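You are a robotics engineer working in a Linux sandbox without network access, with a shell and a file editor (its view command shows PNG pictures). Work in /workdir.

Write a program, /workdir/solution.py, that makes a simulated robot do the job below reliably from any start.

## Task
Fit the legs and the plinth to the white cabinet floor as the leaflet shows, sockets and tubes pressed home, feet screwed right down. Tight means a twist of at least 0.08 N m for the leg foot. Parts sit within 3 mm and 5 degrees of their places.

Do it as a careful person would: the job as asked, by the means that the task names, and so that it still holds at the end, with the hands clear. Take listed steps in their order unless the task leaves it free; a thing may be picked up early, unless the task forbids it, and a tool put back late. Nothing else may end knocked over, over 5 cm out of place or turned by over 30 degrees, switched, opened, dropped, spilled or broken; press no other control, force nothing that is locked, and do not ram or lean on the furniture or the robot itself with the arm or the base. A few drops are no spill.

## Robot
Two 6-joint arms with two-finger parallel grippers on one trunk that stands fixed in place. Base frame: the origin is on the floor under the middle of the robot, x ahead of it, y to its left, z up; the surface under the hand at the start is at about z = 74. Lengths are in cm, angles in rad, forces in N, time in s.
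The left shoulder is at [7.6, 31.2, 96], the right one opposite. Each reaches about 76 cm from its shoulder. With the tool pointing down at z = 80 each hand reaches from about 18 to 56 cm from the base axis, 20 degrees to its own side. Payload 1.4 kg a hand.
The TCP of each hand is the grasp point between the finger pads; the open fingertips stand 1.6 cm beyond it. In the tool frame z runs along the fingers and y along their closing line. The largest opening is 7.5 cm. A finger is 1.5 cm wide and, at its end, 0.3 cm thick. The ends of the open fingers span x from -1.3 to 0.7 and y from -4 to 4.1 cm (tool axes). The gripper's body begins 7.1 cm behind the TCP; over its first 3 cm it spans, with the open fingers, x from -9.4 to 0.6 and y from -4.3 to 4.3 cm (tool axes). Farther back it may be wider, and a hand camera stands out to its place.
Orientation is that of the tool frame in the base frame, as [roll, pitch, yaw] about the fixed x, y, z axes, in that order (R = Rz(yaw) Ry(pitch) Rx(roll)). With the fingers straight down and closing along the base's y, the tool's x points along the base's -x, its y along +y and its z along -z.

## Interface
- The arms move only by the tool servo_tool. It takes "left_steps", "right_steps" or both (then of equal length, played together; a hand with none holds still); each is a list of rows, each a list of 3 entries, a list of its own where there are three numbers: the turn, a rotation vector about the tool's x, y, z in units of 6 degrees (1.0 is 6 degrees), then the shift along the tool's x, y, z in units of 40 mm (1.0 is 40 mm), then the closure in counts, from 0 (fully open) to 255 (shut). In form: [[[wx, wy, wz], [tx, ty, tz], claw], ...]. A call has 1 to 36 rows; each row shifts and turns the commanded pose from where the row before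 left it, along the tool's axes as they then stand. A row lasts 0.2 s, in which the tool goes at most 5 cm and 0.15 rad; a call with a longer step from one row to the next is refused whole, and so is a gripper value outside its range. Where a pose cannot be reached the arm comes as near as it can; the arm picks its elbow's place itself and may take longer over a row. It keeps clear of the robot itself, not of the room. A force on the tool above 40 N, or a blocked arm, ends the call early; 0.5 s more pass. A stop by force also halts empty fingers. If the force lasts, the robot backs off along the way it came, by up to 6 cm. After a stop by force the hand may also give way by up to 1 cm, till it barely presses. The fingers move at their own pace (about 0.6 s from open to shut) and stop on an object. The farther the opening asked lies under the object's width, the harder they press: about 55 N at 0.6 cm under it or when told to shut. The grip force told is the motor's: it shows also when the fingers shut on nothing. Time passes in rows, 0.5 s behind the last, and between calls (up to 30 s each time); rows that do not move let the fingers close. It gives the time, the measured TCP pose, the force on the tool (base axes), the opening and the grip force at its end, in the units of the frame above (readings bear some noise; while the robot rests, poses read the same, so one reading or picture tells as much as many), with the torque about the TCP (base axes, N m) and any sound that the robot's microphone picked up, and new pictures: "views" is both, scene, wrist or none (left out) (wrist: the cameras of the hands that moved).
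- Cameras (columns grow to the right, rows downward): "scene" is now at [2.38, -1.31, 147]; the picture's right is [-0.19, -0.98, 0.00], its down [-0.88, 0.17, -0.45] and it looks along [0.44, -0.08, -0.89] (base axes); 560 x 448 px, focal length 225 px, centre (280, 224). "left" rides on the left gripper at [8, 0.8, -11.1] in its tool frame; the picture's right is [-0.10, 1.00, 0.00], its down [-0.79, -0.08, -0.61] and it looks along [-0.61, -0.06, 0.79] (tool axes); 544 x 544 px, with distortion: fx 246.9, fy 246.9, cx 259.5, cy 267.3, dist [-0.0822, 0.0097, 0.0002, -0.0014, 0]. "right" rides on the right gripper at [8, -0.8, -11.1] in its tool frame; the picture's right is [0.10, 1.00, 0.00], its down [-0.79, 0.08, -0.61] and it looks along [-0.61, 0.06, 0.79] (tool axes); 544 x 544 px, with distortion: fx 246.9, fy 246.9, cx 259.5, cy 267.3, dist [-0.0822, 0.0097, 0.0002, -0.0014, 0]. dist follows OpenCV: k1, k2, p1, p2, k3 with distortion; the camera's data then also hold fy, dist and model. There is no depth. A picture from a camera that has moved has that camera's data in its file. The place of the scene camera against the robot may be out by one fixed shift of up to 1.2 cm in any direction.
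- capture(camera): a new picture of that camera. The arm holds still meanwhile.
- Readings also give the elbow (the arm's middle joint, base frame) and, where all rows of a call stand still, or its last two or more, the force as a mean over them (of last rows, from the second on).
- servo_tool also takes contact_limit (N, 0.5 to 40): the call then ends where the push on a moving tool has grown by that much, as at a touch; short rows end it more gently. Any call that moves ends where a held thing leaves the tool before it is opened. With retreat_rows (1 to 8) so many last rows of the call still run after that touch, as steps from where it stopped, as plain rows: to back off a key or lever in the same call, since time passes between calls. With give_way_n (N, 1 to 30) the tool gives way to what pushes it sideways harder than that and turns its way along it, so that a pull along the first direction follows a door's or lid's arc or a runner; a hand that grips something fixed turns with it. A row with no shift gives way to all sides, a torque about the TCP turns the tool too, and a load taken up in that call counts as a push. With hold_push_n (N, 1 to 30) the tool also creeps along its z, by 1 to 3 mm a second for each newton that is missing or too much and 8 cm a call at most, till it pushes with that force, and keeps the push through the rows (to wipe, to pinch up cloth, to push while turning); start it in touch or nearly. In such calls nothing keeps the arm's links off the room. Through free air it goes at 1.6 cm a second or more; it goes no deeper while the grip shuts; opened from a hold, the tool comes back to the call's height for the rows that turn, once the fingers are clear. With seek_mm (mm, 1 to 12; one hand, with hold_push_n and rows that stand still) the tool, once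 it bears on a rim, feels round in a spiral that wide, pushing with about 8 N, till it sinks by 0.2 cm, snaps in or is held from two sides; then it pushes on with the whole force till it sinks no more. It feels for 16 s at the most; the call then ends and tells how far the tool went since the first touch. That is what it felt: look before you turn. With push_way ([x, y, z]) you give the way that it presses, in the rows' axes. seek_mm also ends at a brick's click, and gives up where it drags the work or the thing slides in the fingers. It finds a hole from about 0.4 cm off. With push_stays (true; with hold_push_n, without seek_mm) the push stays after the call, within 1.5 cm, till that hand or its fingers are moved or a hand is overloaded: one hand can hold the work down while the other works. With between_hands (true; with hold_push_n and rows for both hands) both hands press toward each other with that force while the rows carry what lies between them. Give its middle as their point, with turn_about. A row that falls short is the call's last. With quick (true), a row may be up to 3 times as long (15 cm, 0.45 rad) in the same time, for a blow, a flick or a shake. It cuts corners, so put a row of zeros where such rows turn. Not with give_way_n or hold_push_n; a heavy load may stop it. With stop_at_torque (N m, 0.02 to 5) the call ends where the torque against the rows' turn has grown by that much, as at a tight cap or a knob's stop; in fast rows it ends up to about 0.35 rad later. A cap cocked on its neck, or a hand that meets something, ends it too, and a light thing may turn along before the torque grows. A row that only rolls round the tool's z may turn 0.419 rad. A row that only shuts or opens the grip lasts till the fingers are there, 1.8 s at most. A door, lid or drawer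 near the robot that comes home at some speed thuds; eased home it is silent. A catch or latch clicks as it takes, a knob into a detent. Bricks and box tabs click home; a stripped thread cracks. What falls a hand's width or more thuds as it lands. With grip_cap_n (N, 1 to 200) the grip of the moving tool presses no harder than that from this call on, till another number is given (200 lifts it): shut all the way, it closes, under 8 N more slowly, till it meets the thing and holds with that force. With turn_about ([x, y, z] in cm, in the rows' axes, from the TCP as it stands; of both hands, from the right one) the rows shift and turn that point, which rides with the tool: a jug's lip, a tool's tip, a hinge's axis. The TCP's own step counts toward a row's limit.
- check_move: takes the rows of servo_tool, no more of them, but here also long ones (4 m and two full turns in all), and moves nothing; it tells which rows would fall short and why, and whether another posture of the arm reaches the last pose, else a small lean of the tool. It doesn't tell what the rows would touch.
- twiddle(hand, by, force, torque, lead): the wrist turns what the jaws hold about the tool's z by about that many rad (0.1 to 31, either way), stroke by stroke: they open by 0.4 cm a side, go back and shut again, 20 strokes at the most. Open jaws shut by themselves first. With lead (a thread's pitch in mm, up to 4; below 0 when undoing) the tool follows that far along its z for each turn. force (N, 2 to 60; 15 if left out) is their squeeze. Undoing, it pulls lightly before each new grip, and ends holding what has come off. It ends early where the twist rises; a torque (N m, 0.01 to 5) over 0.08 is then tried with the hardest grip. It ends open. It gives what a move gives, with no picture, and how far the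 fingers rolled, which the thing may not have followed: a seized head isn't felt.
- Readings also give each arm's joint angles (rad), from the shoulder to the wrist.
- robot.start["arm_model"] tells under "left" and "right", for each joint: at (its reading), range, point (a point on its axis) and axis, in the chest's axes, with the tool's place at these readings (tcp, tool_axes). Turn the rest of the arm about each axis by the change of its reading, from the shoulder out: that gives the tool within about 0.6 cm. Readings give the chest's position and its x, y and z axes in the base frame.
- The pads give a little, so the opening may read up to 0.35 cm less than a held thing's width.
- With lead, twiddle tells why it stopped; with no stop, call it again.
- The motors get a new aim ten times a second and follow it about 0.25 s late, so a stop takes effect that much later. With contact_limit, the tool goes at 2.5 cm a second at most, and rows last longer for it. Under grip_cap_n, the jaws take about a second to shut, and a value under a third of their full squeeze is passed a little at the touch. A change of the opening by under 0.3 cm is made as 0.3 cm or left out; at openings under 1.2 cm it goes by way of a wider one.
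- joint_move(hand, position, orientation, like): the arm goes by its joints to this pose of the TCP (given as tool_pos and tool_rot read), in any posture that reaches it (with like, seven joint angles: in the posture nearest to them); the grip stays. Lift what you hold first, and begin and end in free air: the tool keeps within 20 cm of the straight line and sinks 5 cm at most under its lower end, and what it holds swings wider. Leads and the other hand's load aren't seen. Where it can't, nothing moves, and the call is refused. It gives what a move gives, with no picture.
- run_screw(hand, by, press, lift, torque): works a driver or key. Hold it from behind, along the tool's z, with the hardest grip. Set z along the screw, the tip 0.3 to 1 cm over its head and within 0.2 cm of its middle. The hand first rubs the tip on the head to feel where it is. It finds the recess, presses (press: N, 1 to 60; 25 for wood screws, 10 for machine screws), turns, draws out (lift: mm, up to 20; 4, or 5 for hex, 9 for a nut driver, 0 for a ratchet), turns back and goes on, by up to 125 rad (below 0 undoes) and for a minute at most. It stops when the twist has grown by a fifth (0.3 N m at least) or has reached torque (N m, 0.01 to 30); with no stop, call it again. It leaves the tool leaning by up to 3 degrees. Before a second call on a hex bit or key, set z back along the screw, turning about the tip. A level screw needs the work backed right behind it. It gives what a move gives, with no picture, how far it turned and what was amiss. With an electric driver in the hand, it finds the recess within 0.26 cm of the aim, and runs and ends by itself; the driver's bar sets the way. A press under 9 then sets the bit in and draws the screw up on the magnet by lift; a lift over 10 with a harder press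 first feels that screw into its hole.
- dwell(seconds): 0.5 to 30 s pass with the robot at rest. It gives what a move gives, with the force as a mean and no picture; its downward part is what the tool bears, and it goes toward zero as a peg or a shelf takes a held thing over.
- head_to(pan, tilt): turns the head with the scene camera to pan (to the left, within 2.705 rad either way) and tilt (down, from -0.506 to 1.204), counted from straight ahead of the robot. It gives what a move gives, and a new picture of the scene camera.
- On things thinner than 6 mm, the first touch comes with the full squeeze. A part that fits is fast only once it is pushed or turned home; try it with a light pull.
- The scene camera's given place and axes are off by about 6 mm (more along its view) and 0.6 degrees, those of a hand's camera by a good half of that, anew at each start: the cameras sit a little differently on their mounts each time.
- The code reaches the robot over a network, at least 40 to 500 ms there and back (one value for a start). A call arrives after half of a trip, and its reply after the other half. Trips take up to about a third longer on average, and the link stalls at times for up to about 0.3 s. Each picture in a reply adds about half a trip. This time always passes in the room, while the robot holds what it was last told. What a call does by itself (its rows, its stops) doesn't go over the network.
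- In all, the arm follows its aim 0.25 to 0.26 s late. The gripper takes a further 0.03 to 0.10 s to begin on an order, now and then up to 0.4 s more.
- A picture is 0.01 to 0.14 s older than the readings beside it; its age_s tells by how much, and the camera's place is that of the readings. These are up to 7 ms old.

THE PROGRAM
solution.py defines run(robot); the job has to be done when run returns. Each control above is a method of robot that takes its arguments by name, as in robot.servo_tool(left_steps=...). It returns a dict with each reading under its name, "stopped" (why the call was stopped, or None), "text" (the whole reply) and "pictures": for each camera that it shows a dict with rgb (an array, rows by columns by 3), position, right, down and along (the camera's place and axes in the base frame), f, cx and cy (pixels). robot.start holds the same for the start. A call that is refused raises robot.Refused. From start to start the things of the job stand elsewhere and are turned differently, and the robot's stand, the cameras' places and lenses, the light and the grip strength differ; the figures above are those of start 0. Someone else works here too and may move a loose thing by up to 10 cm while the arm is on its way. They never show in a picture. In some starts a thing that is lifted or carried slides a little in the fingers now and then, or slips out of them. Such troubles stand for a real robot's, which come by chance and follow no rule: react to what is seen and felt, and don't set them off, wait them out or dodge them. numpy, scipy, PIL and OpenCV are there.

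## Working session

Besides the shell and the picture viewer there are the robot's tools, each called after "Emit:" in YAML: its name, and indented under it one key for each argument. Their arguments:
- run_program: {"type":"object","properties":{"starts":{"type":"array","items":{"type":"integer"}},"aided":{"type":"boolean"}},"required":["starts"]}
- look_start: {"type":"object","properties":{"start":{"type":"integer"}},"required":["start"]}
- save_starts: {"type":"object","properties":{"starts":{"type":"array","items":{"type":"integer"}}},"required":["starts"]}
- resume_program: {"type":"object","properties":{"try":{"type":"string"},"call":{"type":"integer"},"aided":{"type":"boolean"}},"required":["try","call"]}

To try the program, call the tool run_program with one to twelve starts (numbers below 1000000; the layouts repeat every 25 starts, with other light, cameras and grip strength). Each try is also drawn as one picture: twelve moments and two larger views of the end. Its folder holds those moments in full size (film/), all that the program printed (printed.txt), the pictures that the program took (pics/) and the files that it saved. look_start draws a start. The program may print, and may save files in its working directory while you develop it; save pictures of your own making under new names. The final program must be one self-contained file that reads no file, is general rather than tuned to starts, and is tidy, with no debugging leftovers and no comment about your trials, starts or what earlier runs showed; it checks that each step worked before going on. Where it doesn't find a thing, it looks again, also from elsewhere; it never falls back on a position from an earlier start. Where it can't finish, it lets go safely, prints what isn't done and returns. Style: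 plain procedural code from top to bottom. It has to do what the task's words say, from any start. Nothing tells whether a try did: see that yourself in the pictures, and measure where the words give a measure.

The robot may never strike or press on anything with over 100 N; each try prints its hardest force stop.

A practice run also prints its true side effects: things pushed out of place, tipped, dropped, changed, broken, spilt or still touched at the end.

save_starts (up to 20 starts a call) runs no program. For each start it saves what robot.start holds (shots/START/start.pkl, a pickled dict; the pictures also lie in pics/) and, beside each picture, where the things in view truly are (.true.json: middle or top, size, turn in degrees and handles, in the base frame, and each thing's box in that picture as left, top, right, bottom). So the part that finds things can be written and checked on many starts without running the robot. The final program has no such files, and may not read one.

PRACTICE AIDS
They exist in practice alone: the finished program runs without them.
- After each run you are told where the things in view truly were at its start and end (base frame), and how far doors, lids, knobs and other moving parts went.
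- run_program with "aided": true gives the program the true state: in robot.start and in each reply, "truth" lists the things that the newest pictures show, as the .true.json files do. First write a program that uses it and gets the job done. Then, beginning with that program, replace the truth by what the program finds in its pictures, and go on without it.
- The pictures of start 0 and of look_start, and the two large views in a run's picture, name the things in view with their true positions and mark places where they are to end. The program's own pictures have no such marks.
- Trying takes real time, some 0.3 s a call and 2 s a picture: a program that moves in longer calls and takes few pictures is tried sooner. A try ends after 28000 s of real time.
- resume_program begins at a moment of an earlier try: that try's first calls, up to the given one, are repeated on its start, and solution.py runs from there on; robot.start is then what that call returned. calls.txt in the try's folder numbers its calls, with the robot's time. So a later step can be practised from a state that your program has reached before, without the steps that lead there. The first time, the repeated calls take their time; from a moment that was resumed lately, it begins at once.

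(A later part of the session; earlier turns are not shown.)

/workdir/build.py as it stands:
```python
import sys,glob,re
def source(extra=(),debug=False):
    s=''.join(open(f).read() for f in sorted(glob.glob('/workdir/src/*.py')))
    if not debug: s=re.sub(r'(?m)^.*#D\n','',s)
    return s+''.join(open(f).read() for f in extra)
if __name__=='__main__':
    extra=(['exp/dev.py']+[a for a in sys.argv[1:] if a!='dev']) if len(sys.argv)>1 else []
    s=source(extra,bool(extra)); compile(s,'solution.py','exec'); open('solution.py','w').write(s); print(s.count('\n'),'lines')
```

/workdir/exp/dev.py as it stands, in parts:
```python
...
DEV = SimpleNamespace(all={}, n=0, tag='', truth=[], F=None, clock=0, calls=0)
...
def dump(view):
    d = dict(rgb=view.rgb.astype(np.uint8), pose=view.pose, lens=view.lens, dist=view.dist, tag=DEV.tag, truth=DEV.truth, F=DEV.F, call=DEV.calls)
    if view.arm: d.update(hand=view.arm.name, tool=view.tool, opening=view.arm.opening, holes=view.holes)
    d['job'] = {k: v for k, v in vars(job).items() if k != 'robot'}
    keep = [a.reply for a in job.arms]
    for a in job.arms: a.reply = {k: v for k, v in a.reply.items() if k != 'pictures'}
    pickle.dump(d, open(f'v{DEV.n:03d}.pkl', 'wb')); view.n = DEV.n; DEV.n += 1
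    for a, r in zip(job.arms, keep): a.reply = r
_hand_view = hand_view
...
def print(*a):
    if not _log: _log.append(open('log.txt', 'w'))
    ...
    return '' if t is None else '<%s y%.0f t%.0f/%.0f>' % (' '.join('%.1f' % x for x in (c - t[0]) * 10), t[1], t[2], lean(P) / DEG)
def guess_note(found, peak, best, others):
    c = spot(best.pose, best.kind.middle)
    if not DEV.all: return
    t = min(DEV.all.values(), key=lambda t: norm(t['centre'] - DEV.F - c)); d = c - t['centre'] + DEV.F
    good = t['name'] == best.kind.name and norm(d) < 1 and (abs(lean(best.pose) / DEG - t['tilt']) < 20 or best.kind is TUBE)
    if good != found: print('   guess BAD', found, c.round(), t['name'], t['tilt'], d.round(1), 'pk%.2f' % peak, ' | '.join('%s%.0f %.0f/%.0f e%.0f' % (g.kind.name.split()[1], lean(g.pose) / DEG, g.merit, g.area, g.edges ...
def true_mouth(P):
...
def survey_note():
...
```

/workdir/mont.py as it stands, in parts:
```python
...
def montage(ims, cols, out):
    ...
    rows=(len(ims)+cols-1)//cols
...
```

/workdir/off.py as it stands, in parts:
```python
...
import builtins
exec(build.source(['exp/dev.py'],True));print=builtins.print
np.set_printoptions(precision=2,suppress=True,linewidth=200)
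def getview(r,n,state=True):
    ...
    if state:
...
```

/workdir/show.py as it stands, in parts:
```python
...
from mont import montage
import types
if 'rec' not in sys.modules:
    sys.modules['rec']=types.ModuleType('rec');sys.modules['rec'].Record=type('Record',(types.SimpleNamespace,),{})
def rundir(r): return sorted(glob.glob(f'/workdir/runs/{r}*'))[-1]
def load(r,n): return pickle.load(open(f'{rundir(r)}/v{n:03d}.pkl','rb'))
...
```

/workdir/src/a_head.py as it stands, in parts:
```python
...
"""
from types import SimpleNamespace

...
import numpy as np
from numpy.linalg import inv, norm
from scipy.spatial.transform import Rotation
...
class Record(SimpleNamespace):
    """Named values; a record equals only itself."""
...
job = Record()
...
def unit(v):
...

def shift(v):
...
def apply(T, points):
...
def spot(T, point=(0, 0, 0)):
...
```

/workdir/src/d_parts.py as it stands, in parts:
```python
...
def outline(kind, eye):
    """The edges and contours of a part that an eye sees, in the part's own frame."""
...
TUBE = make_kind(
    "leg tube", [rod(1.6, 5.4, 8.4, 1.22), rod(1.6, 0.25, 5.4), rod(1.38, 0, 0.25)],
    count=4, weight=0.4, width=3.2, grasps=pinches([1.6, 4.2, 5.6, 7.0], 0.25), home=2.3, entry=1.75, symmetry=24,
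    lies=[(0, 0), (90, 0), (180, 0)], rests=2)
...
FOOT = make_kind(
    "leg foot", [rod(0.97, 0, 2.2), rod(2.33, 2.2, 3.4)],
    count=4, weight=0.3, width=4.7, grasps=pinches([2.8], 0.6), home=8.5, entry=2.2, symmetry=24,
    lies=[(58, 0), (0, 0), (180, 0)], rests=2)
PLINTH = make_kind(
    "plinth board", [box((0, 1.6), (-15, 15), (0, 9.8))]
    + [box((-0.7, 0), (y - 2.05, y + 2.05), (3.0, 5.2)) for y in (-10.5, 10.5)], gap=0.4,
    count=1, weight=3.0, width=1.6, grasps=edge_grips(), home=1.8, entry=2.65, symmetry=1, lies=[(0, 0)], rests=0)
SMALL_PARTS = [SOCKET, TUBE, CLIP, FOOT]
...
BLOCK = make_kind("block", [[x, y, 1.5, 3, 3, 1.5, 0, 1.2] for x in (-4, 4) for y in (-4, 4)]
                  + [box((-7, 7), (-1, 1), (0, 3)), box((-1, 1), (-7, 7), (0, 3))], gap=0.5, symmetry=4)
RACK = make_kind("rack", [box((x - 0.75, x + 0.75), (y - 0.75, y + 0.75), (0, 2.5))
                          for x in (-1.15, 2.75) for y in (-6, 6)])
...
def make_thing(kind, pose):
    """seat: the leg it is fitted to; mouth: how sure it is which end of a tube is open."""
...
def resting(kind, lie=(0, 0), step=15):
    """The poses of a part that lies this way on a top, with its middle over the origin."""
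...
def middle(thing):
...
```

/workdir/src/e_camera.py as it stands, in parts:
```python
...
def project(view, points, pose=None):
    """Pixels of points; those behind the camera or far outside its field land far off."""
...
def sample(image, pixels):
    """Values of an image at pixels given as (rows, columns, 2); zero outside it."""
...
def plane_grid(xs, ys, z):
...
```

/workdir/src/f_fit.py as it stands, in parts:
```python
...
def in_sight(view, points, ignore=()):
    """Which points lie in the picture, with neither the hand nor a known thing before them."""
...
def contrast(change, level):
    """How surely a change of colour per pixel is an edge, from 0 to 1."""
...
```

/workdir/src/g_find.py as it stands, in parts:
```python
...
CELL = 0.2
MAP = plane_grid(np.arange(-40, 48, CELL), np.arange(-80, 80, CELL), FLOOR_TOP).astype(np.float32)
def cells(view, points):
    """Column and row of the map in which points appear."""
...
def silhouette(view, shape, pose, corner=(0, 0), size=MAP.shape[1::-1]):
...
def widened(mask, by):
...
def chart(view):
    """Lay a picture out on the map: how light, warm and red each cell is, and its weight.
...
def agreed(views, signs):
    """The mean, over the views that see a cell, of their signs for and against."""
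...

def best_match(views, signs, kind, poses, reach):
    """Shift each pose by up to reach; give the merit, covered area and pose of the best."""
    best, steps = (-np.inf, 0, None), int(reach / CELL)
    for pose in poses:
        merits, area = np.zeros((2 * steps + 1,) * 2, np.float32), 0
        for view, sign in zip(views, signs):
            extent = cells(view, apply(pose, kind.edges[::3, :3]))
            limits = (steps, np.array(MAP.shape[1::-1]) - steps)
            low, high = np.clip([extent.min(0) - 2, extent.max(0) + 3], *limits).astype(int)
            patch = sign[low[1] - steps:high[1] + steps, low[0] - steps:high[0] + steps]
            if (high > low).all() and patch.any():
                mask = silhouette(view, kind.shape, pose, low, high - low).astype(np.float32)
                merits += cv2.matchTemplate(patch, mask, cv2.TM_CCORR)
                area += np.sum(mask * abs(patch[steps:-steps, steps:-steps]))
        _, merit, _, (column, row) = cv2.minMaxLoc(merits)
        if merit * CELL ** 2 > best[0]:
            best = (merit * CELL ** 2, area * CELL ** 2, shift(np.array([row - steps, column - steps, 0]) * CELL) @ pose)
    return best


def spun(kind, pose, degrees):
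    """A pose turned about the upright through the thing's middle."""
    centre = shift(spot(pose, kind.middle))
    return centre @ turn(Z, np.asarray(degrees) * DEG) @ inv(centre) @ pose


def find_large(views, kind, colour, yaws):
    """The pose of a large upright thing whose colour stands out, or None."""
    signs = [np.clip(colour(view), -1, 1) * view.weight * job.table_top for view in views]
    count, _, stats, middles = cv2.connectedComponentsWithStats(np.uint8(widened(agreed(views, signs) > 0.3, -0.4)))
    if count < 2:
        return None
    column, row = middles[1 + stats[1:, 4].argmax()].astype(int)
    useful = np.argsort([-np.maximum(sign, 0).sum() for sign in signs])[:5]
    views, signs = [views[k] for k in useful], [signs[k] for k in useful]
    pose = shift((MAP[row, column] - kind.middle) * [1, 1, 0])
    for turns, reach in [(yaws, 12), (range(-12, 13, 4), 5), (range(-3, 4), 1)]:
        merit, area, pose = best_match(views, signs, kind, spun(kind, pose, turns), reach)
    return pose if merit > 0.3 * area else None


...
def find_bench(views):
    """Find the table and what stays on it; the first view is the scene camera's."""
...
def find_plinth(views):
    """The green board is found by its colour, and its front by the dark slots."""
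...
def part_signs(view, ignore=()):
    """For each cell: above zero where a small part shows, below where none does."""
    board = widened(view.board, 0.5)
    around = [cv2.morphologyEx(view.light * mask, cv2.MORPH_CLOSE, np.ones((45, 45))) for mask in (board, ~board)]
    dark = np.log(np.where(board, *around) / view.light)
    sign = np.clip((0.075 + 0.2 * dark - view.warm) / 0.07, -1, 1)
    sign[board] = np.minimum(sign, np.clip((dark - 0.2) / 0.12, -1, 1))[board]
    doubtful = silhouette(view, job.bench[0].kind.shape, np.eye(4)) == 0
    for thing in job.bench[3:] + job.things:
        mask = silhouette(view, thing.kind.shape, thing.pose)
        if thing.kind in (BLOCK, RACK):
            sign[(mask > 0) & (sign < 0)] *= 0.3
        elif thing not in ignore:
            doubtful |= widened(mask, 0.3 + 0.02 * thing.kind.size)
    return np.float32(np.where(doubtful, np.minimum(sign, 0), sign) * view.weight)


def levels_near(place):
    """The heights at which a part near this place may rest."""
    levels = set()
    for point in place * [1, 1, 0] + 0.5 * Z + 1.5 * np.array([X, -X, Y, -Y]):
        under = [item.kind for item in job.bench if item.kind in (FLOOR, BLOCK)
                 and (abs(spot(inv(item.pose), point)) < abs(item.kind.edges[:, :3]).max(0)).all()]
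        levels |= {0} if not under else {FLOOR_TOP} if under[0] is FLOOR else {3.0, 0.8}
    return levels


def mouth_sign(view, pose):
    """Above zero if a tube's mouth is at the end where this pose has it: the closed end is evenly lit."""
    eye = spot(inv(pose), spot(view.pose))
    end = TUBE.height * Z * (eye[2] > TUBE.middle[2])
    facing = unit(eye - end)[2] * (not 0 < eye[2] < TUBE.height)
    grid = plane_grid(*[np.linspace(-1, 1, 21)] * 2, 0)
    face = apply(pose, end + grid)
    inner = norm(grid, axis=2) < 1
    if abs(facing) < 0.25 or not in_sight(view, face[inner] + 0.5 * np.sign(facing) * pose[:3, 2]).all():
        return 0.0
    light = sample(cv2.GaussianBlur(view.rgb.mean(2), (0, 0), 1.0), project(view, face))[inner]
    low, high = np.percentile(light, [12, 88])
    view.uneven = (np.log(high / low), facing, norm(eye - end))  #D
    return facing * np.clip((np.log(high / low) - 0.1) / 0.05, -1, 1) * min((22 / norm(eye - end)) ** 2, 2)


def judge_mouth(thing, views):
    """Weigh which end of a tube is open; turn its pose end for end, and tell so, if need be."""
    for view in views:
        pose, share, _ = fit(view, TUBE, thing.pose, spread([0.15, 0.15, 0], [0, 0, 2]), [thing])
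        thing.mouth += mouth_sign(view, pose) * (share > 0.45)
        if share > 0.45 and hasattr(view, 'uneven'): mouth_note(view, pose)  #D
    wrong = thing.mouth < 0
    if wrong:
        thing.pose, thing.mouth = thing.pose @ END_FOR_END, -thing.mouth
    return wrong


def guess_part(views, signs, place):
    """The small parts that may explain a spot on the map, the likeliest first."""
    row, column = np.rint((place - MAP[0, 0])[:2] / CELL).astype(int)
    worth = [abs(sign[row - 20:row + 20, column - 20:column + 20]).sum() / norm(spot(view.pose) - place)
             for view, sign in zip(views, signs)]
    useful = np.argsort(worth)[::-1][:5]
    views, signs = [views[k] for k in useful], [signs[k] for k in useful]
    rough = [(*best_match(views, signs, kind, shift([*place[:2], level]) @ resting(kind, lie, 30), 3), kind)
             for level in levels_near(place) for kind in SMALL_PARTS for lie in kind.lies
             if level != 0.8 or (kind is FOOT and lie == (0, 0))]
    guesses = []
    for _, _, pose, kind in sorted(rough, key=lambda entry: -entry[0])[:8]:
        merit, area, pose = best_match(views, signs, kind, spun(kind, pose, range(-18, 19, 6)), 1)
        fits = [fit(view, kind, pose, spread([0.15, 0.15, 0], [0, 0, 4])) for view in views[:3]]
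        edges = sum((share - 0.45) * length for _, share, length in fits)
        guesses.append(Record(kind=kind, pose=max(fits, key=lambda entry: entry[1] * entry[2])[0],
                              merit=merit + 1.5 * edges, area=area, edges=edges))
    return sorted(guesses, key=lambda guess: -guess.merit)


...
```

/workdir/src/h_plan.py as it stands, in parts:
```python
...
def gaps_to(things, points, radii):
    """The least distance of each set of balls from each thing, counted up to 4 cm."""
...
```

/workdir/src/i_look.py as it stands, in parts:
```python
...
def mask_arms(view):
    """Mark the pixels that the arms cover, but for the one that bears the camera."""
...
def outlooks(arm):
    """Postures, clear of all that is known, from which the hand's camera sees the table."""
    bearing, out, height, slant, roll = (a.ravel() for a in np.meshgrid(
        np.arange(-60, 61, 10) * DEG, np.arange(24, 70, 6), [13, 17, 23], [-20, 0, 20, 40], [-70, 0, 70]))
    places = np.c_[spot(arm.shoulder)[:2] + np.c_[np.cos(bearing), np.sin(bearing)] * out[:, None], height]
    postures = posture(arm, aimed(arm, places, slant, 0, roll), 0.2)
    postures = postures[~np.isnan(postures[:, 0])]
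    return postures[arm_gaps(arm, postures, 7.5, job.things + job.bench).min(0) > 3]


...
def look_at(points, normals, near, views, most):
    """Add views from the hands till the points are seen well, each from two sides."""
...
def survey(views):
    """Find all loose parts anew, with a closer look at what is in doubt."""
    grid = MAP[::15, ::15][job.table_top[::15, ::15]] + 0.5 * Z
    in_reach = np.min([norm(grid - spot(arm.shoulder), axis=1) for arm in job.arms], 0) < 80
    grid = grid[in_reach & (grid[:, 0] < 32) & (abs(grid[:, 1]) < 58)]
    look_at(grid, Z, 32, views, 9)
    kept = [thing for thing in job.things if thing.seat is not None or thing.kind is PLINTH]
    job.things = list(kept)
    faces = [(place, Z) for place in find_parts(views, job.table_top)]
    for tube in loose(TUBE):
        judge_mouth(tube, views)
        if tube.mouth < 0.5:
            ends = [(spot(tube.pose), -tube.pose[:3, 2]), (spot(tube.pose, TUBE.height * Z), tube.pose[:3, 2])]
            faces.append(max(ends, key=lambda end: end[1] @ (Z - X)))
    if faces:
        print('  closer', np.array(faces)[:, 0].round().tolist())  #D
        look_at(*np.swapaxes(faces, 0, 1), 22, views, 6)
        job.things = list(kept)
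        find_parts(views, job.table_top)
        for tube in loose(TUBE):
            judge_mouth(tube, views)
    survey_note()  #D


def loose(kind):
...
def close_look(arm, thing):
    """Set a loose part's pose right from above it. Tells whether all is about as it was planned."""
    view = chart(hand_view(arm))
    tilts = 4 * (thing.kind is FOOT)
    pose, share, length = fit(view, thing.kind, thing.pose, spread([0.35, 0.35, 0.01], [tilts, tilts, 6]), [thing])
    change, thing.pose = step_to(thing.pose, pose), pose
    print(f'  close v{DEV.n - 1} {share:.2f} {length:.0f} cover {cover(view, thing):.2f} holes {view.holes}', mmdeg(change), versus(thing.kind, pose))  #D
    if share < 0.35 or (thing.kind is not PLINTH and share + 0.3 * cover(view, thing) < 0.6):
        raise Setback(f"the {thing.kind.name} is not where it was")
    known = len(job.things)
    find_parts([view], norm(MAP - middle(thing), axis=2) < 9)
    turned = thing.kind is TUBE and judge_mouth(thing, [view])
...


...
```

View /workdir/v/a.png

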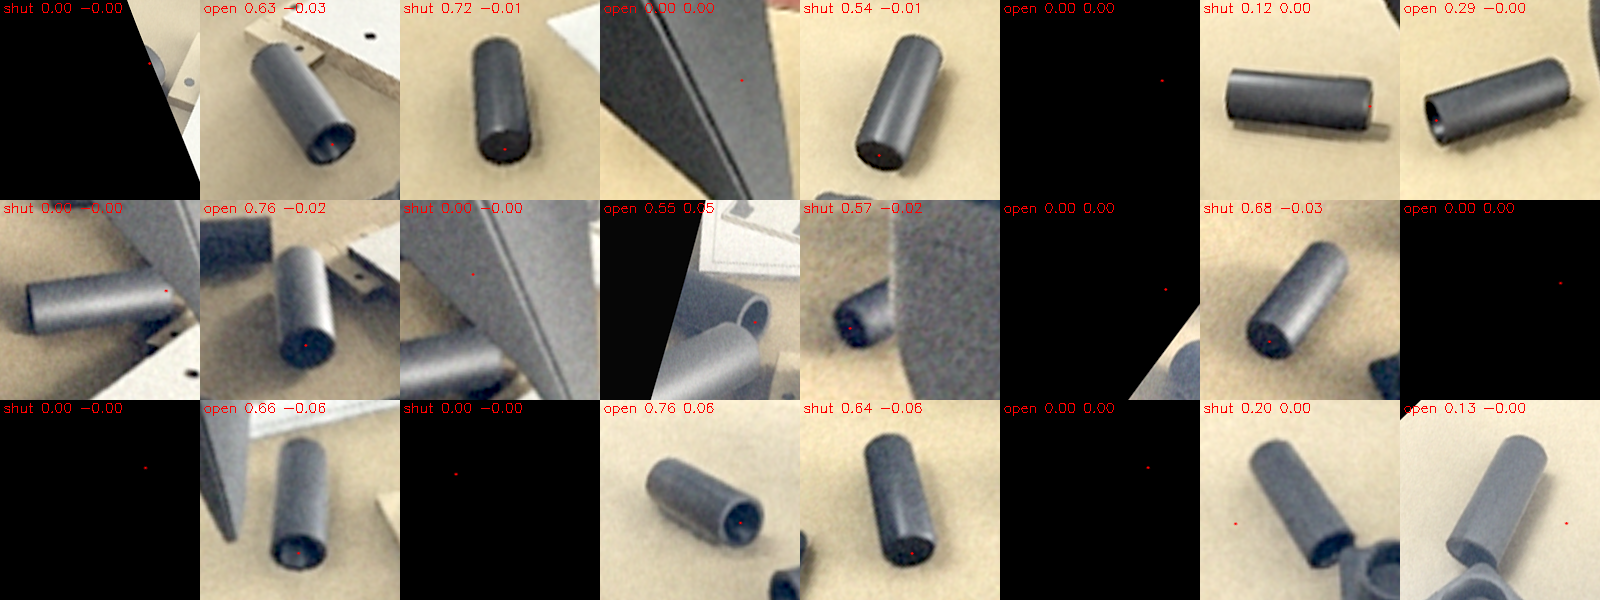

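```bash
cd /workdir
python3 - <<'E'
p='show.py';s=open(p).read()
s=s.replace("def rundir","""import types
if 'rec' not in sys.modules:
    sys.modules['rec']=types.ModuleType('rec');sys.modules['rec'].Record=type('Record',(types.SimpleNamespace,),{})
def rundir""")
open(p,'w').write(s)
E
cat > sg.py <<'E'
from off import *
# sg.py RUN x y last : pictures and signs round a spot
r=sys.argv[1];c=np.array([float(sys.argv[2]),float(sys.argv[3]),1.8]);V=[getview(r,n) for n in range(int(sys.argv[4])+1)]
job.things=loose(PLINTH);row,col=np.rint((c-MAP[0,0])[:2]/CELL).astype(int);B=np.s_[row-50:row+50,col-50:col+50];L=[]
for v in V:
    job.arms=v.d['job']['arms'];chart(mask_arms(v));L.append((v.weight[B][30:70,30:70].mean()/norm(spot(v.pose)-c),v))
A=[];C=[]
for _,v in sorted(L,key=lambda e:-e[0])[:5]:
    g=cv2.resize(MAP[B],None,fx=3,fy=3);im=sample(v.rgb,project(v,g));im=np.ascontiguousarray((np.clip(im/np.percentile(im,99),0,1)**.8*255).astype(np.uint8)[::-1,::-1,::-1]);cv2.putText(im,str(v.n),(3,14),0,.5,(0,0,255));A.append(im)
    C.append(cv2.resize(cv2.applyColorMap(np.uint8(128+127*part_signs(v)[B]),cv2.COLORMAP_JET)[::-1,::-1],None,fx=3,fy=3))
montage(A+C,5,sys.argv[5] if len(sys.argv)>5 else 'v/a.png')
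E
python3 sg.py 018_start13 -1 -33 17 v/b.png; python3 sg.py 018_start20 -16 -31 19 v/c.png; python3 -c "
import cv2,numpy as np;cv2.imwrite('v/a.png',np.vstack([cv2.imread('v/b.png'),cv2.imread('v/c.png')]))"; cat runs/018*/mouth.txt | sort -nu -k1,1 -k2,2 | paste - - - -; du -sh runs/018_start13
```

```text
-1 0.033 0.76 25 17 9 24	-1 0.048 0.72 23 18 11 42	-1 0.061 0.81 38 19 24 33	-1 0.063 0.30 104 0 24 34
-1 0.069 0.39 43 8 9 24	-1 0.071 0.48 37 2 9 24	-1 0.072 0.48 37 2 9 24	-1 0.074 0.82 26 17 11 43
-1 0.079 0.30 36 14 24 33	-1 0.080 0.55 45 13 9 24	-1 0.082 0.55 45 13 9 24	-1 0.094 0.50 37 15 11 43
-1 0.096 0.45 43 13 24 33	-1 0.098 0.50 37 15 11 43	-1 0.102 0.73 34 18 24 33	-1 0.113 0.41 37 13 11 42
-1 0.126 0.73 47 15 24 33	-1 0.135 0.40 37 13 11 42	-1 0.150 0.28 62 8 11 42	-1 0.155 0.31 54 2 11 42
-1 0.178 0.31 54 2 11 43	-1 0.212 0.27 62 8 11 43	-1 0.321 0.52 97 0 11 43	-1 0.325 0.48 84 0 9 24
-1 0.333 0.48 84 0 9 24	1 0.081 0.98 24 14 10 29	1 0.082 0.98 24 14 10 29	1 0.083 0.79 34 19 10 21
1 0.092 0.49 35 13 10 21	1 0.110 0.30 36 14 11 42	1 0.121 0.82 26 18 10 21	1 0.141 0.91 62 7 13 48
1 0.142 0.71 36 15 10 29	1 0.144 0.71 36 15 10 29	1 0.145 0.65 45 15 10 21	1 0.153 0.92 94 11 13 48
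1 0.154 0.92 94 11 13 48	1 0.155 0.38 92 0 10 21	1 0.175 0.72 31 17 13 48	1 0.178 0.49 82 11 5 35
1 0.180 0.49 82 11 5 35	1 0.270 0.87 63 5 13 48	1 0.295 0.33 43 13 13 48	1 0.296 0.69 21 17 5 35
1 0.300 0.44 34 14 13 48	1 0.321 0.32 77 12 10 29	1 0.323 0.32 77 12 10 29	1 0.324 0.51 84 0 5 36
1 0.325 0.51 84 0 5 36	1 0.359 0.79 82 0 11 29	1 0.362 0.86 43 7 19 22	1 0.369 0.56 92 0 13 49
1 0.372 0.41 50 7 5 35	1 0.374 0.41 50 7 5 35	1 0.418 0.71 40 6 19 22	1 0.430 0.44 52 5 5 35
1 0.432 0.45 52 5 5 35	1 0.444 0.76 48 5 19 22	1 0.582 0.51 38 1 19 22	1 0.620 0.59 50 8 5 36
1 0.623 0.59 50 8 5 36	1 0.782 0.34 40 2 10 29	1 0.786 0.34 40 2 10 29	
60M	runs/018_start13
```

View /workdir/v/a.png

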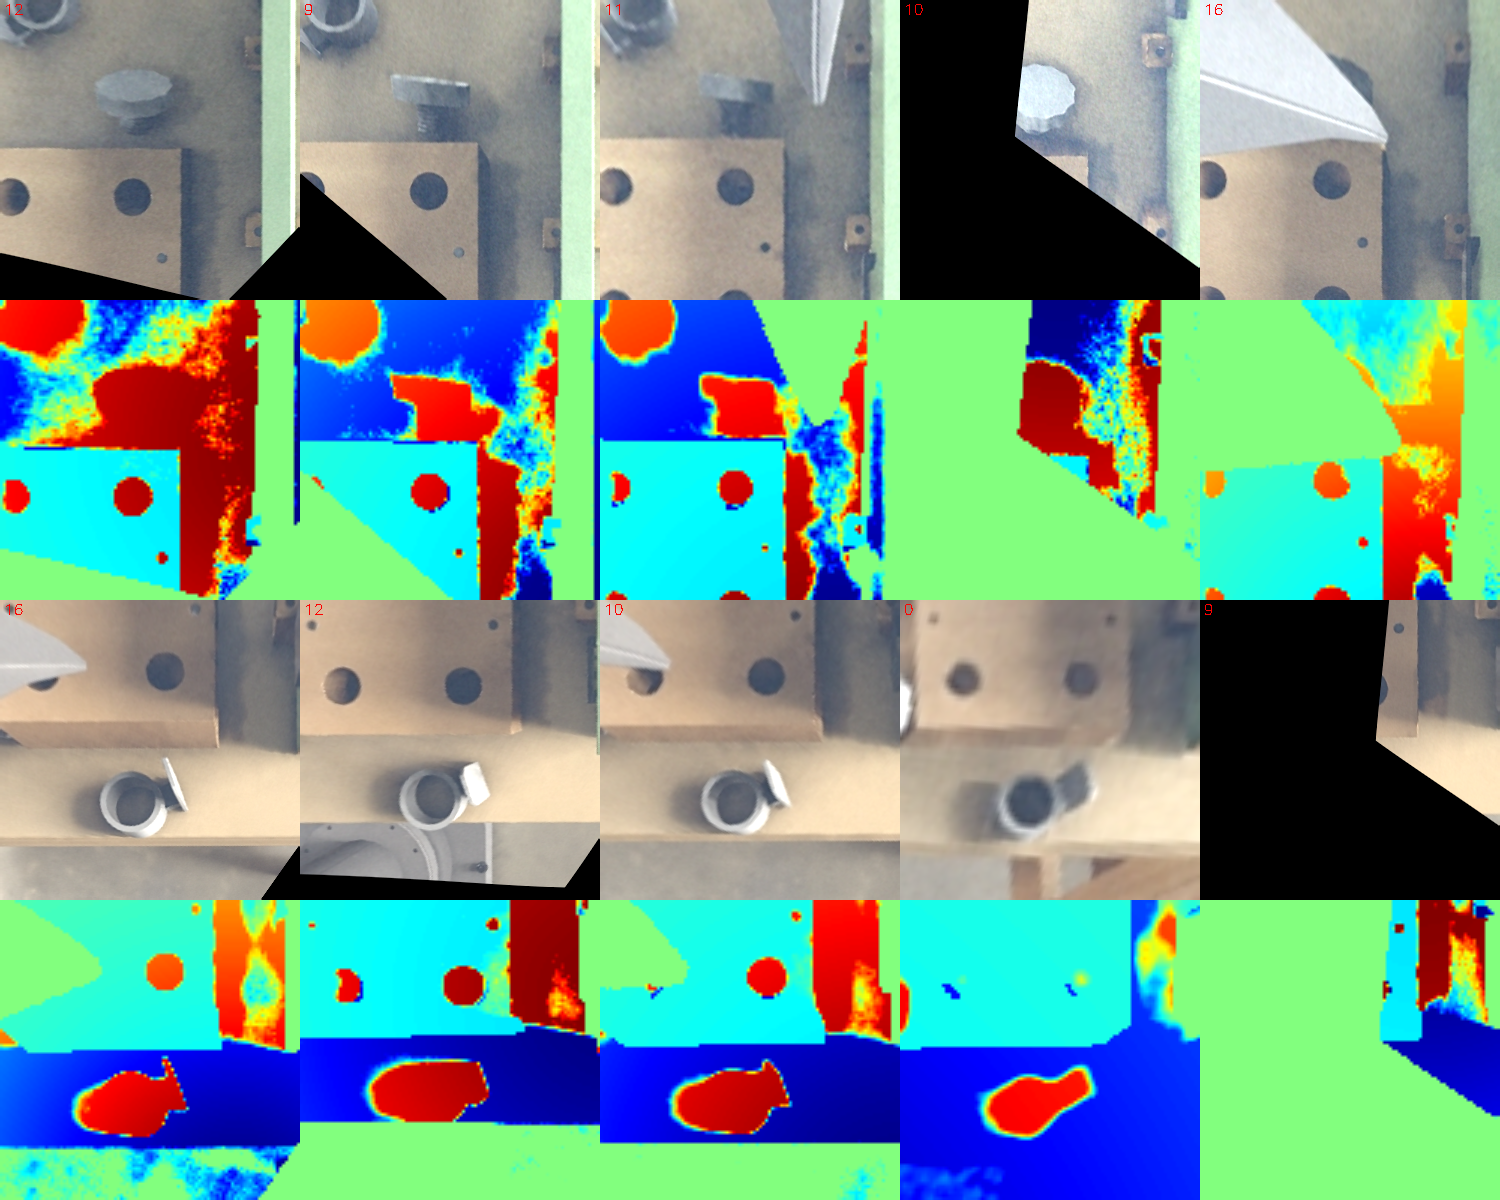

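```bash
cd /workdir && python3 - <<'E'
p='src/g_find.py';s=open(p).read()
a=s.index("def best_match");b=s.index("def spun")
s=s[:a]+'''def edge_maps(view, row, column, half=80):
    """How surely an edge runs through each cell near one, for each of eight directions."""
    fine = (np.arange(-2 * half, 2 * half) - 0.5) * CELL / 2
    colours = sample(view.smooth, project(view, MAP[row, column] + plane_grid(fine, fine, 0)))
    pixel = norm(MAP[row, column] - spot(view.pose)) / view.lens[0, 0] / (CELL / 2)
    colours = cv2.GaussianBlur(colours, (0, 0), 0.8)
    maps = np.zeros((8, len(MAP) + 2 * half, len(MAP[0]) + 2 * half), np.float32)
    down, right = np.gradient(colours, axis=(0, 1))
    across = np.arctan2(2 * np.sum(down * right, 2), np.sum(right ** 2 - down ** 2, 2)) / 2
    change = (right * np.cos(across)[..., None] + down * np.sin(across)[..., None]) * max(pixel, 1)
    size, strength = norm(change, axis=2), contrast(change, colours)
    grid, step = np.indices(size.shape)[::-1].transpose(1, 2, 0), np.dstack([np.cos(across), np.sin(across)])
    strength *= (size >= sample(size, grid + step)) & (size >= sample(size, grid - step))
    for k in range(8):
        aligned = cv2.dilate(np.float32(strength * np.sin(across - k * np.pi / 8) ** 10), np.ones((3, 3)))
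        maps[k, row:row + 2 * half, column:column + 2 * half] = cv2.resize(
            cv2.GaussianBlur(aligned, (0, 0), 1.0), None, fx=0.5, fy=0.5, interpolation=cv2.INTER_AREA)
    return maps[:, half:-half, half:-half]


def best_match(views, signs, kind, poses, reach, edges=()):
    """Shift each pose by up to reach; give the one whose silhouettes and edges fit best."""
    best, steps = Record(merit=-np.inf), int(reach / CELL)
    limits, window = (steps, np.array(MAP.shape[1::-1]) - steps - 1), (2 * steps + 1,) * 2
    for pose in poses:
        filled, traced = np.zeros((2, *window), np.float32)
        area = 0
        for view, sign in zip(views, signs):
            extent = cells(view, apply(pose, kind.edges[::3, :3]))
            low, high = np.clip([extent.min(0) - 2, extent.max(0) + 3], *limits).astype(int)
            patch = sign[low[1] - steps:high[1] + steps, low[0] - steps:high[0] + steps]
            if (high > low).all() and patch.any():
                mask = silhouette(view, kind.shape, pose, low, high - low) * np.float32(CELL ** 2)
                filled += cv2.matchTemplate(patch, mask, cv2.TM_CCORR)
                area += np.sum(mask * abs(patch[steps:-steps, steps:-steps]))
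        for view, (maps, weight) in zip(views, edges):
            lines = outline(kind, spot(inv(pose), spot(view.pose)))
            at = cells(view, apply(pose, lines[:, :3]))
            way = cells(view, apply(pose, lines[:, :3] + kind.gap * lines[:, 3:])) - at
            column, row = np.clip(np.rint(at), *limits).astype(int).T
            lengths = np.minimum(norm(way, axis=1) * CELL, kind.gap) * weight[row, column]
            ways = np.rint(np.arctan2(way[:, 1], way[:, 0]) * 8 / np.pi).astype(int) % 8
            found = sliding_window_view(maps, window, (1, 2))[ways, row - steps, column - steps]
            traced += np.tensordot(lengths, found, 1) - 0.25 * lengths.sum()
        _, merit, _, (column, row) = cv2.minMaxLoc(filled + 4 * traced)
        if merit > best.merit:
            best = Record(kind=kind, merit=merit, edges=4 * traced[row, column], area=area,
                          pose=shift(np.array([row - steps, column - steps, 0]) * CELL) @ pose)
    return best


'''+s[b:]
s=s.replace('''        merit, area, pose = best_match(views, signs, kind, spun(kind, pose, turns), reach)
    return pose if merit > 0.3 * area else None''','''        best = best_match(views, signs, kind, spun(kind, pose, turns), reach)
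        pose = best.pose
    return pose if best.merit > 0.3 * best.area else None''')
a=s.index("def guess_part")
s=s[:a]+'''def guess_part(views, signs, row, column):
    """The small parts that may explain a spot on the map, the likeliest first."""
    place = MAP[row, column]
    worth = [abs(sign[row - 20:row + 20, column - 20:column + 20]).sum() / norm(spot(view.pose) - place)
             for view, sign in zip(views, signs)]
    useful = np.argsort(worth)[::-1][:4]
    views, signs = [views[k] for k in useful], [np.minimum(signs[k], 0.4 * signs[k]) for k in useful]
    edges = [(edge_maps(view, row, column), np.sqrt(view.weight)) for view in views]
    guesses = []
    for usual in (True, False):
        for level, kind in product(levels_near(place), SMALL_PARTS):
            for lie in kind.lies[:kind.rests] if usual else kind.lies[kind.rests:]:
                if level != 0.8 or (kind is FOOT and lie == (0, 0)):
                    guess = best_match(views, signs, kind, shift([*place[:2], level]) @ resting(kind, lie, 24), 3.6, edges)
                    guess = best_match(views, signs, kind, spun(kind, guess.pose, range(-12, 13, 4)), 0.6, edges)
                    depth = -gaps_to(job.bench + job.things, apply(guess.pose, kind.edges[None, :, :3]), 0).min()
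                    guess.merit -= 8 * (not usual) + 30 * max(depth - 0.4, 0)
                    guesses.append(guess)
        guesses.sort(key=lambda guess: -guess.merit)
        if guesses[0].edges > 12 * len(views) and guesses[0].merit > 1.4 * guesses[1].merit:
            break
    return guesses


def find_parts(views, region):
    """Add the small parts that these views show in a region of the map; give the doubtful places."""
    signs = [part_signs(view) for view in views]
    untried = np.float32(widened(job.table_top, 1) & region)
    doubtful = []
    for _ in range(30):
        likely = cv2.GaussianBlur(np.maximum(agreed(views, signs), 0), (0, 0), 1.2 / CELL) * untried
        _, peak, _, (column, row) = cv2.minMaxLoc(likely)
        if peak < 0.2:
            break
        cv2.circle(untried, (column, row), int(3.5 / CELL), 0, -1)
        best, *others = guess_part(views, signs, row, column)
        rival = next((other.merit for other in others if not best.kind is other.kind is TUBE), 0)
        found = min(best.merit, best.edges + 5) > 12 + 0.4 * best.area
        guess_note(found, peak, best, others)  #D
        if found:
            job.things.append(make_thing(best.kind, best.pose))
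            for view, sign in zip(views, signs):
                sign[widened(silhouette(view, best.kind.shape, best.pose), 0.6) & (sign > 0)] = -0.01
        if best.merit > 10 and (best.merit < rival + 15 or best.edges < 30):
            doubtful.append(spot(best.pose, best.kind.middle))
    return doubtful


'''
a=s.index("def mouth_sign");b=s.index("def judge_mouth")
s=s[:a]+'''def mouth_sign(view, pose):
    """Above zero if a tube's mouth is at the end where this pose has it: the closed end is evenly lit."""
    eye = spot(inv(pose), spot(view.pose))
    end = TUBE.height * Z * (eye[2] > TUBE.middle[2])
    facing = unit(eye - end)[2] * (not 0 < eye[2] < TUBE.height)
    pixel = norm(eye - end) / view.lens[0, 0] / max(abs(facing), 0.01)
    grid = plane_grid(*[np.linspace(-1.4, 1.4, 29)] * 2, 0)
    face, radii = apply(pose, end + grid), norm(grid, axis=2)
    inner, rim = radii < 1.25 - 2 * pixel, abs(radii - 1.33) < 0.05
    if pixel > 0.25 or not in_sight(view, face[inner] + 0.5 * np.sign(facing) * pose[:3, 2]).all():
        return 0.0
    light = np.log(1 + sample(cv2.GaussianBlur(view.rgb.mean(2), (0, 0), 1.0), project(view, face)))
    low, high = np.percentile(light[inner], [8, 92])
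    uneven = max(high, np.percentile(light[rim], 25) - 0.08) - low
    view.uneven = (uneven, facing, 100 * pixel)  #D
    return np.sign(facing) * np.clip((uneven - 0.07 - 0.25 * pixel) / 0.06, -1, 2) * min(0.12 / pixel, 1.2) ** 2


'''+s[b:]
open(p,'w').write(s)
p='src/a_head.py';s=open(p).read()
s=s.replace("from types import","from itertools import product\nfrom types import").replace("from numpy.linalg","from numpy.lib.stride_tricks import sliding_window_view\nfrom numpy.linalg")
open(p,'w').write(s)
p='src/i_look.py';s=open(p).read()
s=s.replace("[13, 17, 23], [-20, 0, 20, 40]","[8, 13, 18, 24], [-20, 0, 20, 40]").replace("0, 1), 22, views, 6)","0, 1), 18, views, 7)")
open(p,'w').write(s)
p='exp/dev.py';s=open(p).read()
s=s.replace("    if good != found: print(","    DEV.stats.append((good, best.kind.name, best.merit, best.edges, best.area, others[0].merit))\n    if good != found: print(").replace("all={}, ","all={}, stats=[], ")
s=s.replace("    pickle.dump(d, open(f'v","    for a in job.arms:\n        if hasattr(a, 'sample_view'): a.sample_view.free = a.sample_view.free.astype(np.uint8)\n    pickle.dump(d, open(f'v")
open(p,'w').write(s)
E
cat > det.py <<'E'
from off import *
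for r in sys.argv[1:]:
    N=[15,*range(1,15)] if r[:3]=='015' else range(min(26,len(glob.glob(rundir(r)+'/v*.pkl'))));DEV.all={};V=[]
    for n in N:
        v=getview(r,n);V.append(mask_arms(v))
    job.whites={};job.things=[];job.bench=[];job.base=job.arms[0].shoulder@inv(job.arms[0].root)
    for v in V: chart(v)
    t0=time.time();find_bench(V);P=find_plinth(V);job.things.append(make_thing(PLINTH,P));job.bench.append(make_thing(RACK,P))
    d=find_parts(V,job.table_top)
    for t in loose(TUBE): judge_mouth(t,V)
    print(r,len(d),'doubt %.0fs'%(time.time()-t0),end=' ');survey_note()
for g in (0,1):
    print('good' if g else 'bad',' '.join('%s:%.0f/%.0f/%.0f/%.0f'%(s[1].split()[1][0],*s[2:]) for s in sorted([s for s in DEV.stats if s[0]==g],key=lambda s:s[3]*(2*g-1))[:10]))
E
rm -f mouth.txt; export OMP_NUM_THREADS=1; (python3 det.py 018_start13 018_start20 015_start{4,6,8} > v/1.txt 2>&1 &) ; python3 det.py 015_start{9,13,16,19,20} 2>&1 | cut -c1-200; sleep 20; cut -c1-200 v/1.txt
```

```text
Traceback (most recent call last):
  File "/workdir/det.py", line 5, in <module>
    v=getview(r,n);V.append(mask_arms(v))
  File "/workdir/off.py", line 9, in getview
    vars(job).update(d['job']);DEV.F=d['F'];DEV.truth=d['truth'];rekind()
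                                                                 ~~~~~~^^
  File "<string>", line 1749, in rekind
AttributeError: 'Record' object has no attribute 'bench'
```

```bash
cd /workdir && sed -i 's/^np.set_printoptions/job.bench=[];np.set_printoptions/' off.py; pkill -f det.py; rm -f mouth.txt; export OMP_NUM_THREADS=1; python3 det.py 018_start13 018_start20 015_start{4,6,8} > v/1.txt 2>&1 & python3 det.py 015_start{9,13,16,19,20} 2>&1 | cut -c1-200; wait; cut -c1-200 v/1.txt; wc -l solution.py src/*
```

```text
015_start9 1 doubt 22s SURVEY v-1 [4, 4, 2, 4, 1] mouth [-0.    0.15  4.26  2.  ] [('blo', -8.0, -29.0), ('lea', 22.0, 8.0), ('rac', -1.0, -41.0)] [-20.4  -65.73]
015_start13 0 doubt 21s SURVEY v-1 [4, 3, 2, 4, 1] mouth [-0.  0.  0.] [('blo', -8.0, -28.0), ('lea', 21.0, 1.0), ('rac', -1.0, -41.0)] [-20.37 -64.1 ]
   guess BAD False [  2. -34.   2.] leg foot 0 [ 0.1 -0.1  0. ] pk0.80 foot0 29/21 e12 | foot58 1/23 e-15 | tube90 -15/29 e-32
   guess BAD False [  2. -34.   2.] leg foot 0 [ 0.1 -0.1  0. ] pk0.54 foot0 28/22 e12 | foot58 1/22 e-14 | tube90 -2/27 e-19
   guess BAD False [  2. -34.   2.] leg foot 0 [ 0.1 -0.1  0. ] pk0.23 foot0 28/21 e12 | foot58 1/23 e-15 | tube90 -22/27 e-1
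015_start16 4 doubt 26s SURVEY v-1 [4, 4, 2, 3, 1] mouth [ 0.    0.48 -0.   -0.  ] [('blo', -8.0, -28.0), ('lea', 25.0, 9.0), ('rac', -0.0, -41.0)] [-21.48 -64.66]
   guess BAD False [ 25. -24.   2.] plinth clip 0 [0.2 0.1 0. ] pk0.55 clip0 18/16 e17 | foot58 -8/22 e-2 | foot0 -26/19 e-22
015_start19 2 doubt 21s SURVEY v-1 [4, 4, 1, 4, 1] mouth [ 0. -0. -0.  1.] [('blo', -8.0, -28.0), ('lea', 27.0, 5.0), ('rac', -0.0, -41.0)] [-21.48 -64.82]
015_start20 1 doubt 20s SURVEY v-1 [4, 4, 2, 4, 1] mouth [ 1.85  0.    0.   -0.  ] [('blo', -8.0, -28.0), ('lea', 28.0, 3.0), ('rac', 0.0, -41.0)] [-21.36 -63.71]
bad c:-5/1/3/-9 t:-1/-18/26/-16
good f:28/12/21/1 f:28/12/22/1 f:29/12/21/1 c:18/17/16/-8 t:21/19/15/-0 f:33/23/15/19 f:41/32/18/13 f:41/35/16/26 f:48/35/17/45 f:45/36/14/43
   guess BAD True [  5. -41.   3.] plinth board 0 [ 5.9  0.8 -2.2] pk0.42 clip90 84/4 e97 | clip90 71/2 e90 | clip90 45/2 e62
   guess BAD True [ -5. -41.   3.] plinth board 0 [-4.3  0.8 -2.2] pk0.28 clip90 69/7 e85 | clip90 59/7 e81 | clip90 59/6 e81
018_start13 6 doubt 38s SURVEY v-1 [4, 4, 4, 5, 1] mouth [0.18 1.88 0.94 3.5 ] [('blo', -8.0, -28.0), ('lea', 21.0, 1.0), ('rac', -1.0, -41.0)] [-20.6  -64.11]
   guess BAD True [  6. -41.   3.] plinth board 0 [ 6.5  0.4 -2.2] pk0.28 clip90 33/3 e41 | clip90 2/2 e20 | clip90 -18/8 e6
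   guess BAD True [ -7. -41.   3.] plinth board 0 [-6.3  0.4 -2.2] pk0.25 clip90 21/3 e31 | tube90 0/23 e-16 | foot0 -10/20 e-23
018_start20 6 doubt 39s SURVEY v-1 [4, 4, 4, 6, 1] mouth [1.23 0.34 0.39 1.02] [('blo', -8.0, -28.0), ('lea', 28.0, 2.0), ('rac', -0.0, -41.0)] [-21.36 -63.53]
   guess BAD False [ -1. -48.   2.] leg foot 0 [-0.1 -0.   0. ] pk0.69 foot0 17/13 e10 | foot58 8/11 e-1 | foot180 -22/8 e-20
015_start4 1 doubt 20s SURVEY v-1 [4, 4, 2, 3, 1] mouth [1.02 1.53 2.32 2.82] [('blo', -8.0, -28.0), ('lea', 28.0, -5.0), ('rac', -0.0, -41.0)] [-21.46 -65.81]
015_start6 0 doubt 21s SURVEY v-1 [4, 4, 2, 4, 1] mouth [-0.    0.   -0.    0.42] [('blo', -8.0, -28.0), ('lea', 22.0, -12.0), ('rac', -0.0, -41.0)] [-21.47 -64.89]
015_start8 1 doubt 22s SURVEY v-1 [4, 4, 2, 3, 1] mouth [-0.   0.6 -0.   0. ] [('blo', -8.0, -29.0), ('lea', 27.0, -10.0), ('rac', -0.0, -41.0)] [-21.65 -65.27]
bad c:84/97/4/71 c:69/85/7/59 c:33/41/3/2 c:19/32/23/10 c:21/31/3/0 c:14/29/18/-6 t:8/26/36/3 c:12/25/20/12 t:24/14/28/20 t:23/13/28/18
good f:17/10/13/8 f:16/18/2/15 c:19/20/18/-3 f:38/30/16/16 f:39/31/14/4 f:50/38/16/28 f:49/39/22/20 f:56/42/18/2 f:61/45/25/29 t:67/46/30/0
  1741 solution.py
    86 src/a_head.py
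   133 src/b_arm.py
   126 src/c_motion.py
   179 src/d_parts.py
   164 src/e_camera.py
    91 src/f_fit.py
   283 src/g_find.py
   184 src/h_plan.py
   192 src/i_look.py
   107 src/j_hand.py
   126 src/k_job.py
    21 src/z_run.py
  3433 total
```

```bash
cd /workdir && python3 - <<'E'
p='src/g_find.py';s=open(p).read()
a=s.index("    doubtful = silhouette(view, job.bench[0]");b=s.index("def levels_near")
s=s[:a]+'''    known = np.zeros(sign.shape, bool)
    for thing in job.bench[3:] + job.things:
        mask = silhouette(view, thing.kind.shape, thing.pose)
        if thing.kind is BLOCK:
            sign[(mask > 0) & (sign < 0)] *= 0.3
        elif thing not in ignore:
            known |= widened(mask, 0.3 + 0.02 * thing.kind.size)
    view.unexplained = np.sqrt(view.weight) * ~known
    beyond = silhouette(view, job.bench[0].kind.shape, np.eye(4)) == 0
    return np.float32(np.where(known | beyond, np.minimum(sign, 0), sign) * view.weight)


'''+s[b:]
s=s.replace("np.sqrt(view.weight)) for view in views]","view.unexplained) for view in views]")
s=s.replace('''                sign[widened(silhouette(view, best.kind.shape, best.pose), 0.6) & (sign > 0)] = -0.01
''','''                mask = widened(silhouette(view, best.kind.shape, best.pose), 0.5)
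                sign[mask & (sign > 0)], view.unexplained[mask] = -0.01, 0
''').replace("found = min(best.merit, best.edges + 5) > 12 + 0.4 * best.area","found = min(best.merit, best.edges + 8) > 9 + 0.5 * best.area")
open(p,'w').write(s)
E
export OMP_NUM_THREADS=1; python3 det.py 018_start13 015_start4 > v/1.txt 2>&1 & python3 det.py 018_start20 015_start16 2>&1 | cut -c1-200; wait; cut -c1-200 v/1.txt; python3 build.py dev
```

```text
018_start20 5 doubt 39s SURVEY v-1 [4, 4, 2, 4, 1] mouth [1.23 0.4  0.39 1.02] [('blo', -8.0, -28.0), ('lea', 28.0, 2.0), ('rac', -0.0, -41.0)] [-21.36 -63.53]
   guess BAD False [  1. -35.   2.] leg foot 0 [-0.1 -0.9  0. ] pk0.38 foot0 -9/5 e-6 | foot180 -14/4 e-1 | tube90 -16/10 e-11
015_start16 2 doubt 22s SURVEY v-1 [4, 4, 2, 4, 1] mouth [ 0.    0.48 -0.   -0.  ] [('blo', -8.0, -28.0), ('lea', 25.0, 9.0), ('rac', -0.0, -41.0)] [-21.48 -64.66]
bad c:14/29/18/-6 c:17/26/28/15 c:17/26/26/13 c:13/20/22/13 c:-6/7/4/-9 t:11/7/17/-10 f:-1/0/2/-2 t:10/0/18/9
good f:-9/-6/5/-14 f:29/12/21/1 f:45/36/14/43 f:62/50/18/33 f:75/58/19/27 t:74/58/27/-7 c:68/61/18/-1 f:78/65/19/47 f:77/66/17/43 t:86/69/28/-6
018_start13 7 doubt 40s SURVEY v-1 [4, 4, 2, 4, 1] mouth [0.18 1.88 0.94 3.5 ] [('blo', -8.0, -28.0), ('lea', 21.0, 1.0), ('rac', -1.0, -41.0)] [-20.6  -64.11]
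015_start4 1 doubt 20s SURVEY v-1 [4, 4, 2, 4, 1] mouth [1.02 1.53 2.32 2.82] [('blo', -8.0, -28.0), ('lea', 28.0, -5.0), ('rac', -0.0, -41.0)] [-21.46 -65.81]
bad c:10/48/17/-1 c:19/32/23/9 c:12/25/20/12 c:10/25/14/2 t:23/3/41/4 t:23/3/41/-1 t:23/3/41/20 f:-3/-15/22/-13
good f:37/29/13/22 f:38/30/16/16 f:56/42/18/2 t:66/45/30/-5 f:64/53/15/22 f:63/54/11/4 t:69/62/33/-11 f:88/70/20/10 f:84/73/18/45 t:78/74/38/-24
1786 lines
```

```bash
cd /workdir && python3 - <<'E'
p='src/i_look.py';s=open(p).read()
a=s.index("    kept = [thing for thing");b=s.index("    survey_note()")
s=s[:a]+'''    job.things = [thing for thing in job.things if thing.seat is not None or thing.kind is PLINTH]
    faces = [(place, Z) for place in find_parts(views, job.table_top, strict=True)]
    region = np.any([norm(MAP - place, axis=2) < 5 for place, _ in faces], 0)
    for tube in loose(TUBE):
        judge_mouth(tube, views)
        if tube.mouth < 1:
            ends = [(spot(tube.pose), -tube.pose[:3, 2]), (spot(tube.pose, TUBE.height * Z), tube.pose[:3, 2])]
            faces.append(max(ends, key=lambda end: end[1] @ (Z - X)))
    if faces:
        print('  closer', np.array(faces)[:, 0].round().astype(int).tolist())  #D
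        known, count = loose(TUBE), len(views)
        look_at(*np.swapaxes(faces, 0, 1), 18, views, 7)
        find_parts(views, region)
        for tube in loose(TUBE):
            judge_mouth(tube, views[count:] if tube in known else views)
'''+s[b:]
s=s.replace("norm(MAP - middle(thing), axis=2) < 9)","norm(MAP - middle(thing), axis=2) < 9, strict=True)")
open(p,'w').write(s)
p='src/g_find.py';s=open(p).read()
a=s.index("def find_parts")
s=s[:a]+'''def find_parts(views, region, strict=False):
    """Add the small parts that these views show in a region of the map; give the doubtful places."""
    signs = [part_signs(view) for view in views]
    untried = np.float32(widened(job.table_top, 1) & region)
    doubtful = []
    for _ in range(30):
        likely = cv2.GaussianBlur(np.maximum(agreed(views, signs), 0), (0, 0), 1.2 / CELL) * untried
        _, peak, _, (column, row) = cv2.minMaxLoc(likely)
        if peak < 0.2:
            break
        cv2.circle(untried, (column, row), int(3.5 / CELL), 0, -1)
        best, *others = guess_part(views, signs, row, column)
        rival = next((other.merit for other in others if not best.kind is other.kind is TUBE), 0)
        lead = min(best.merit, best.edges + 8) - 0.5 * best.area
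        missing = best.kind.count > sum(thing.kind is best.kind for thing in job.things)
        found = (lead > 25 and best.merit > rival + 15) or (lead > 9 and missing and not strict)
        guess_note(found, peak, best, others, strict)  #D
        if found:
            job.things.append(make_thing(best.kind, best.pose))
            for view, sign in zip(views, signs):
                mask = widened(silhouette(view, best.kind.shape, best.pose), 0.5)
                sign[mask & (sign > 0)], view.unexplained[mask] = -0.01, 0
        elif lead > 0:
            doubtful.append(spot(best.pose, best.kind.middle))
        if all(kind.count == sum(thing.kind is kind for thing in job.things) for kind in SMALL_PARTS):
            return []
    return doubtful


'''
open(p,'w').write(s)
p='exp/dev.py';s=open(p).read()
s=s.replace("best, others):","best, others, strict):").replace("if good != found: print(","if good != found and (found or not strict): print(")
open(p,'w').write(s)
E
python3 build.py dev
```

```text
1790 lines
```

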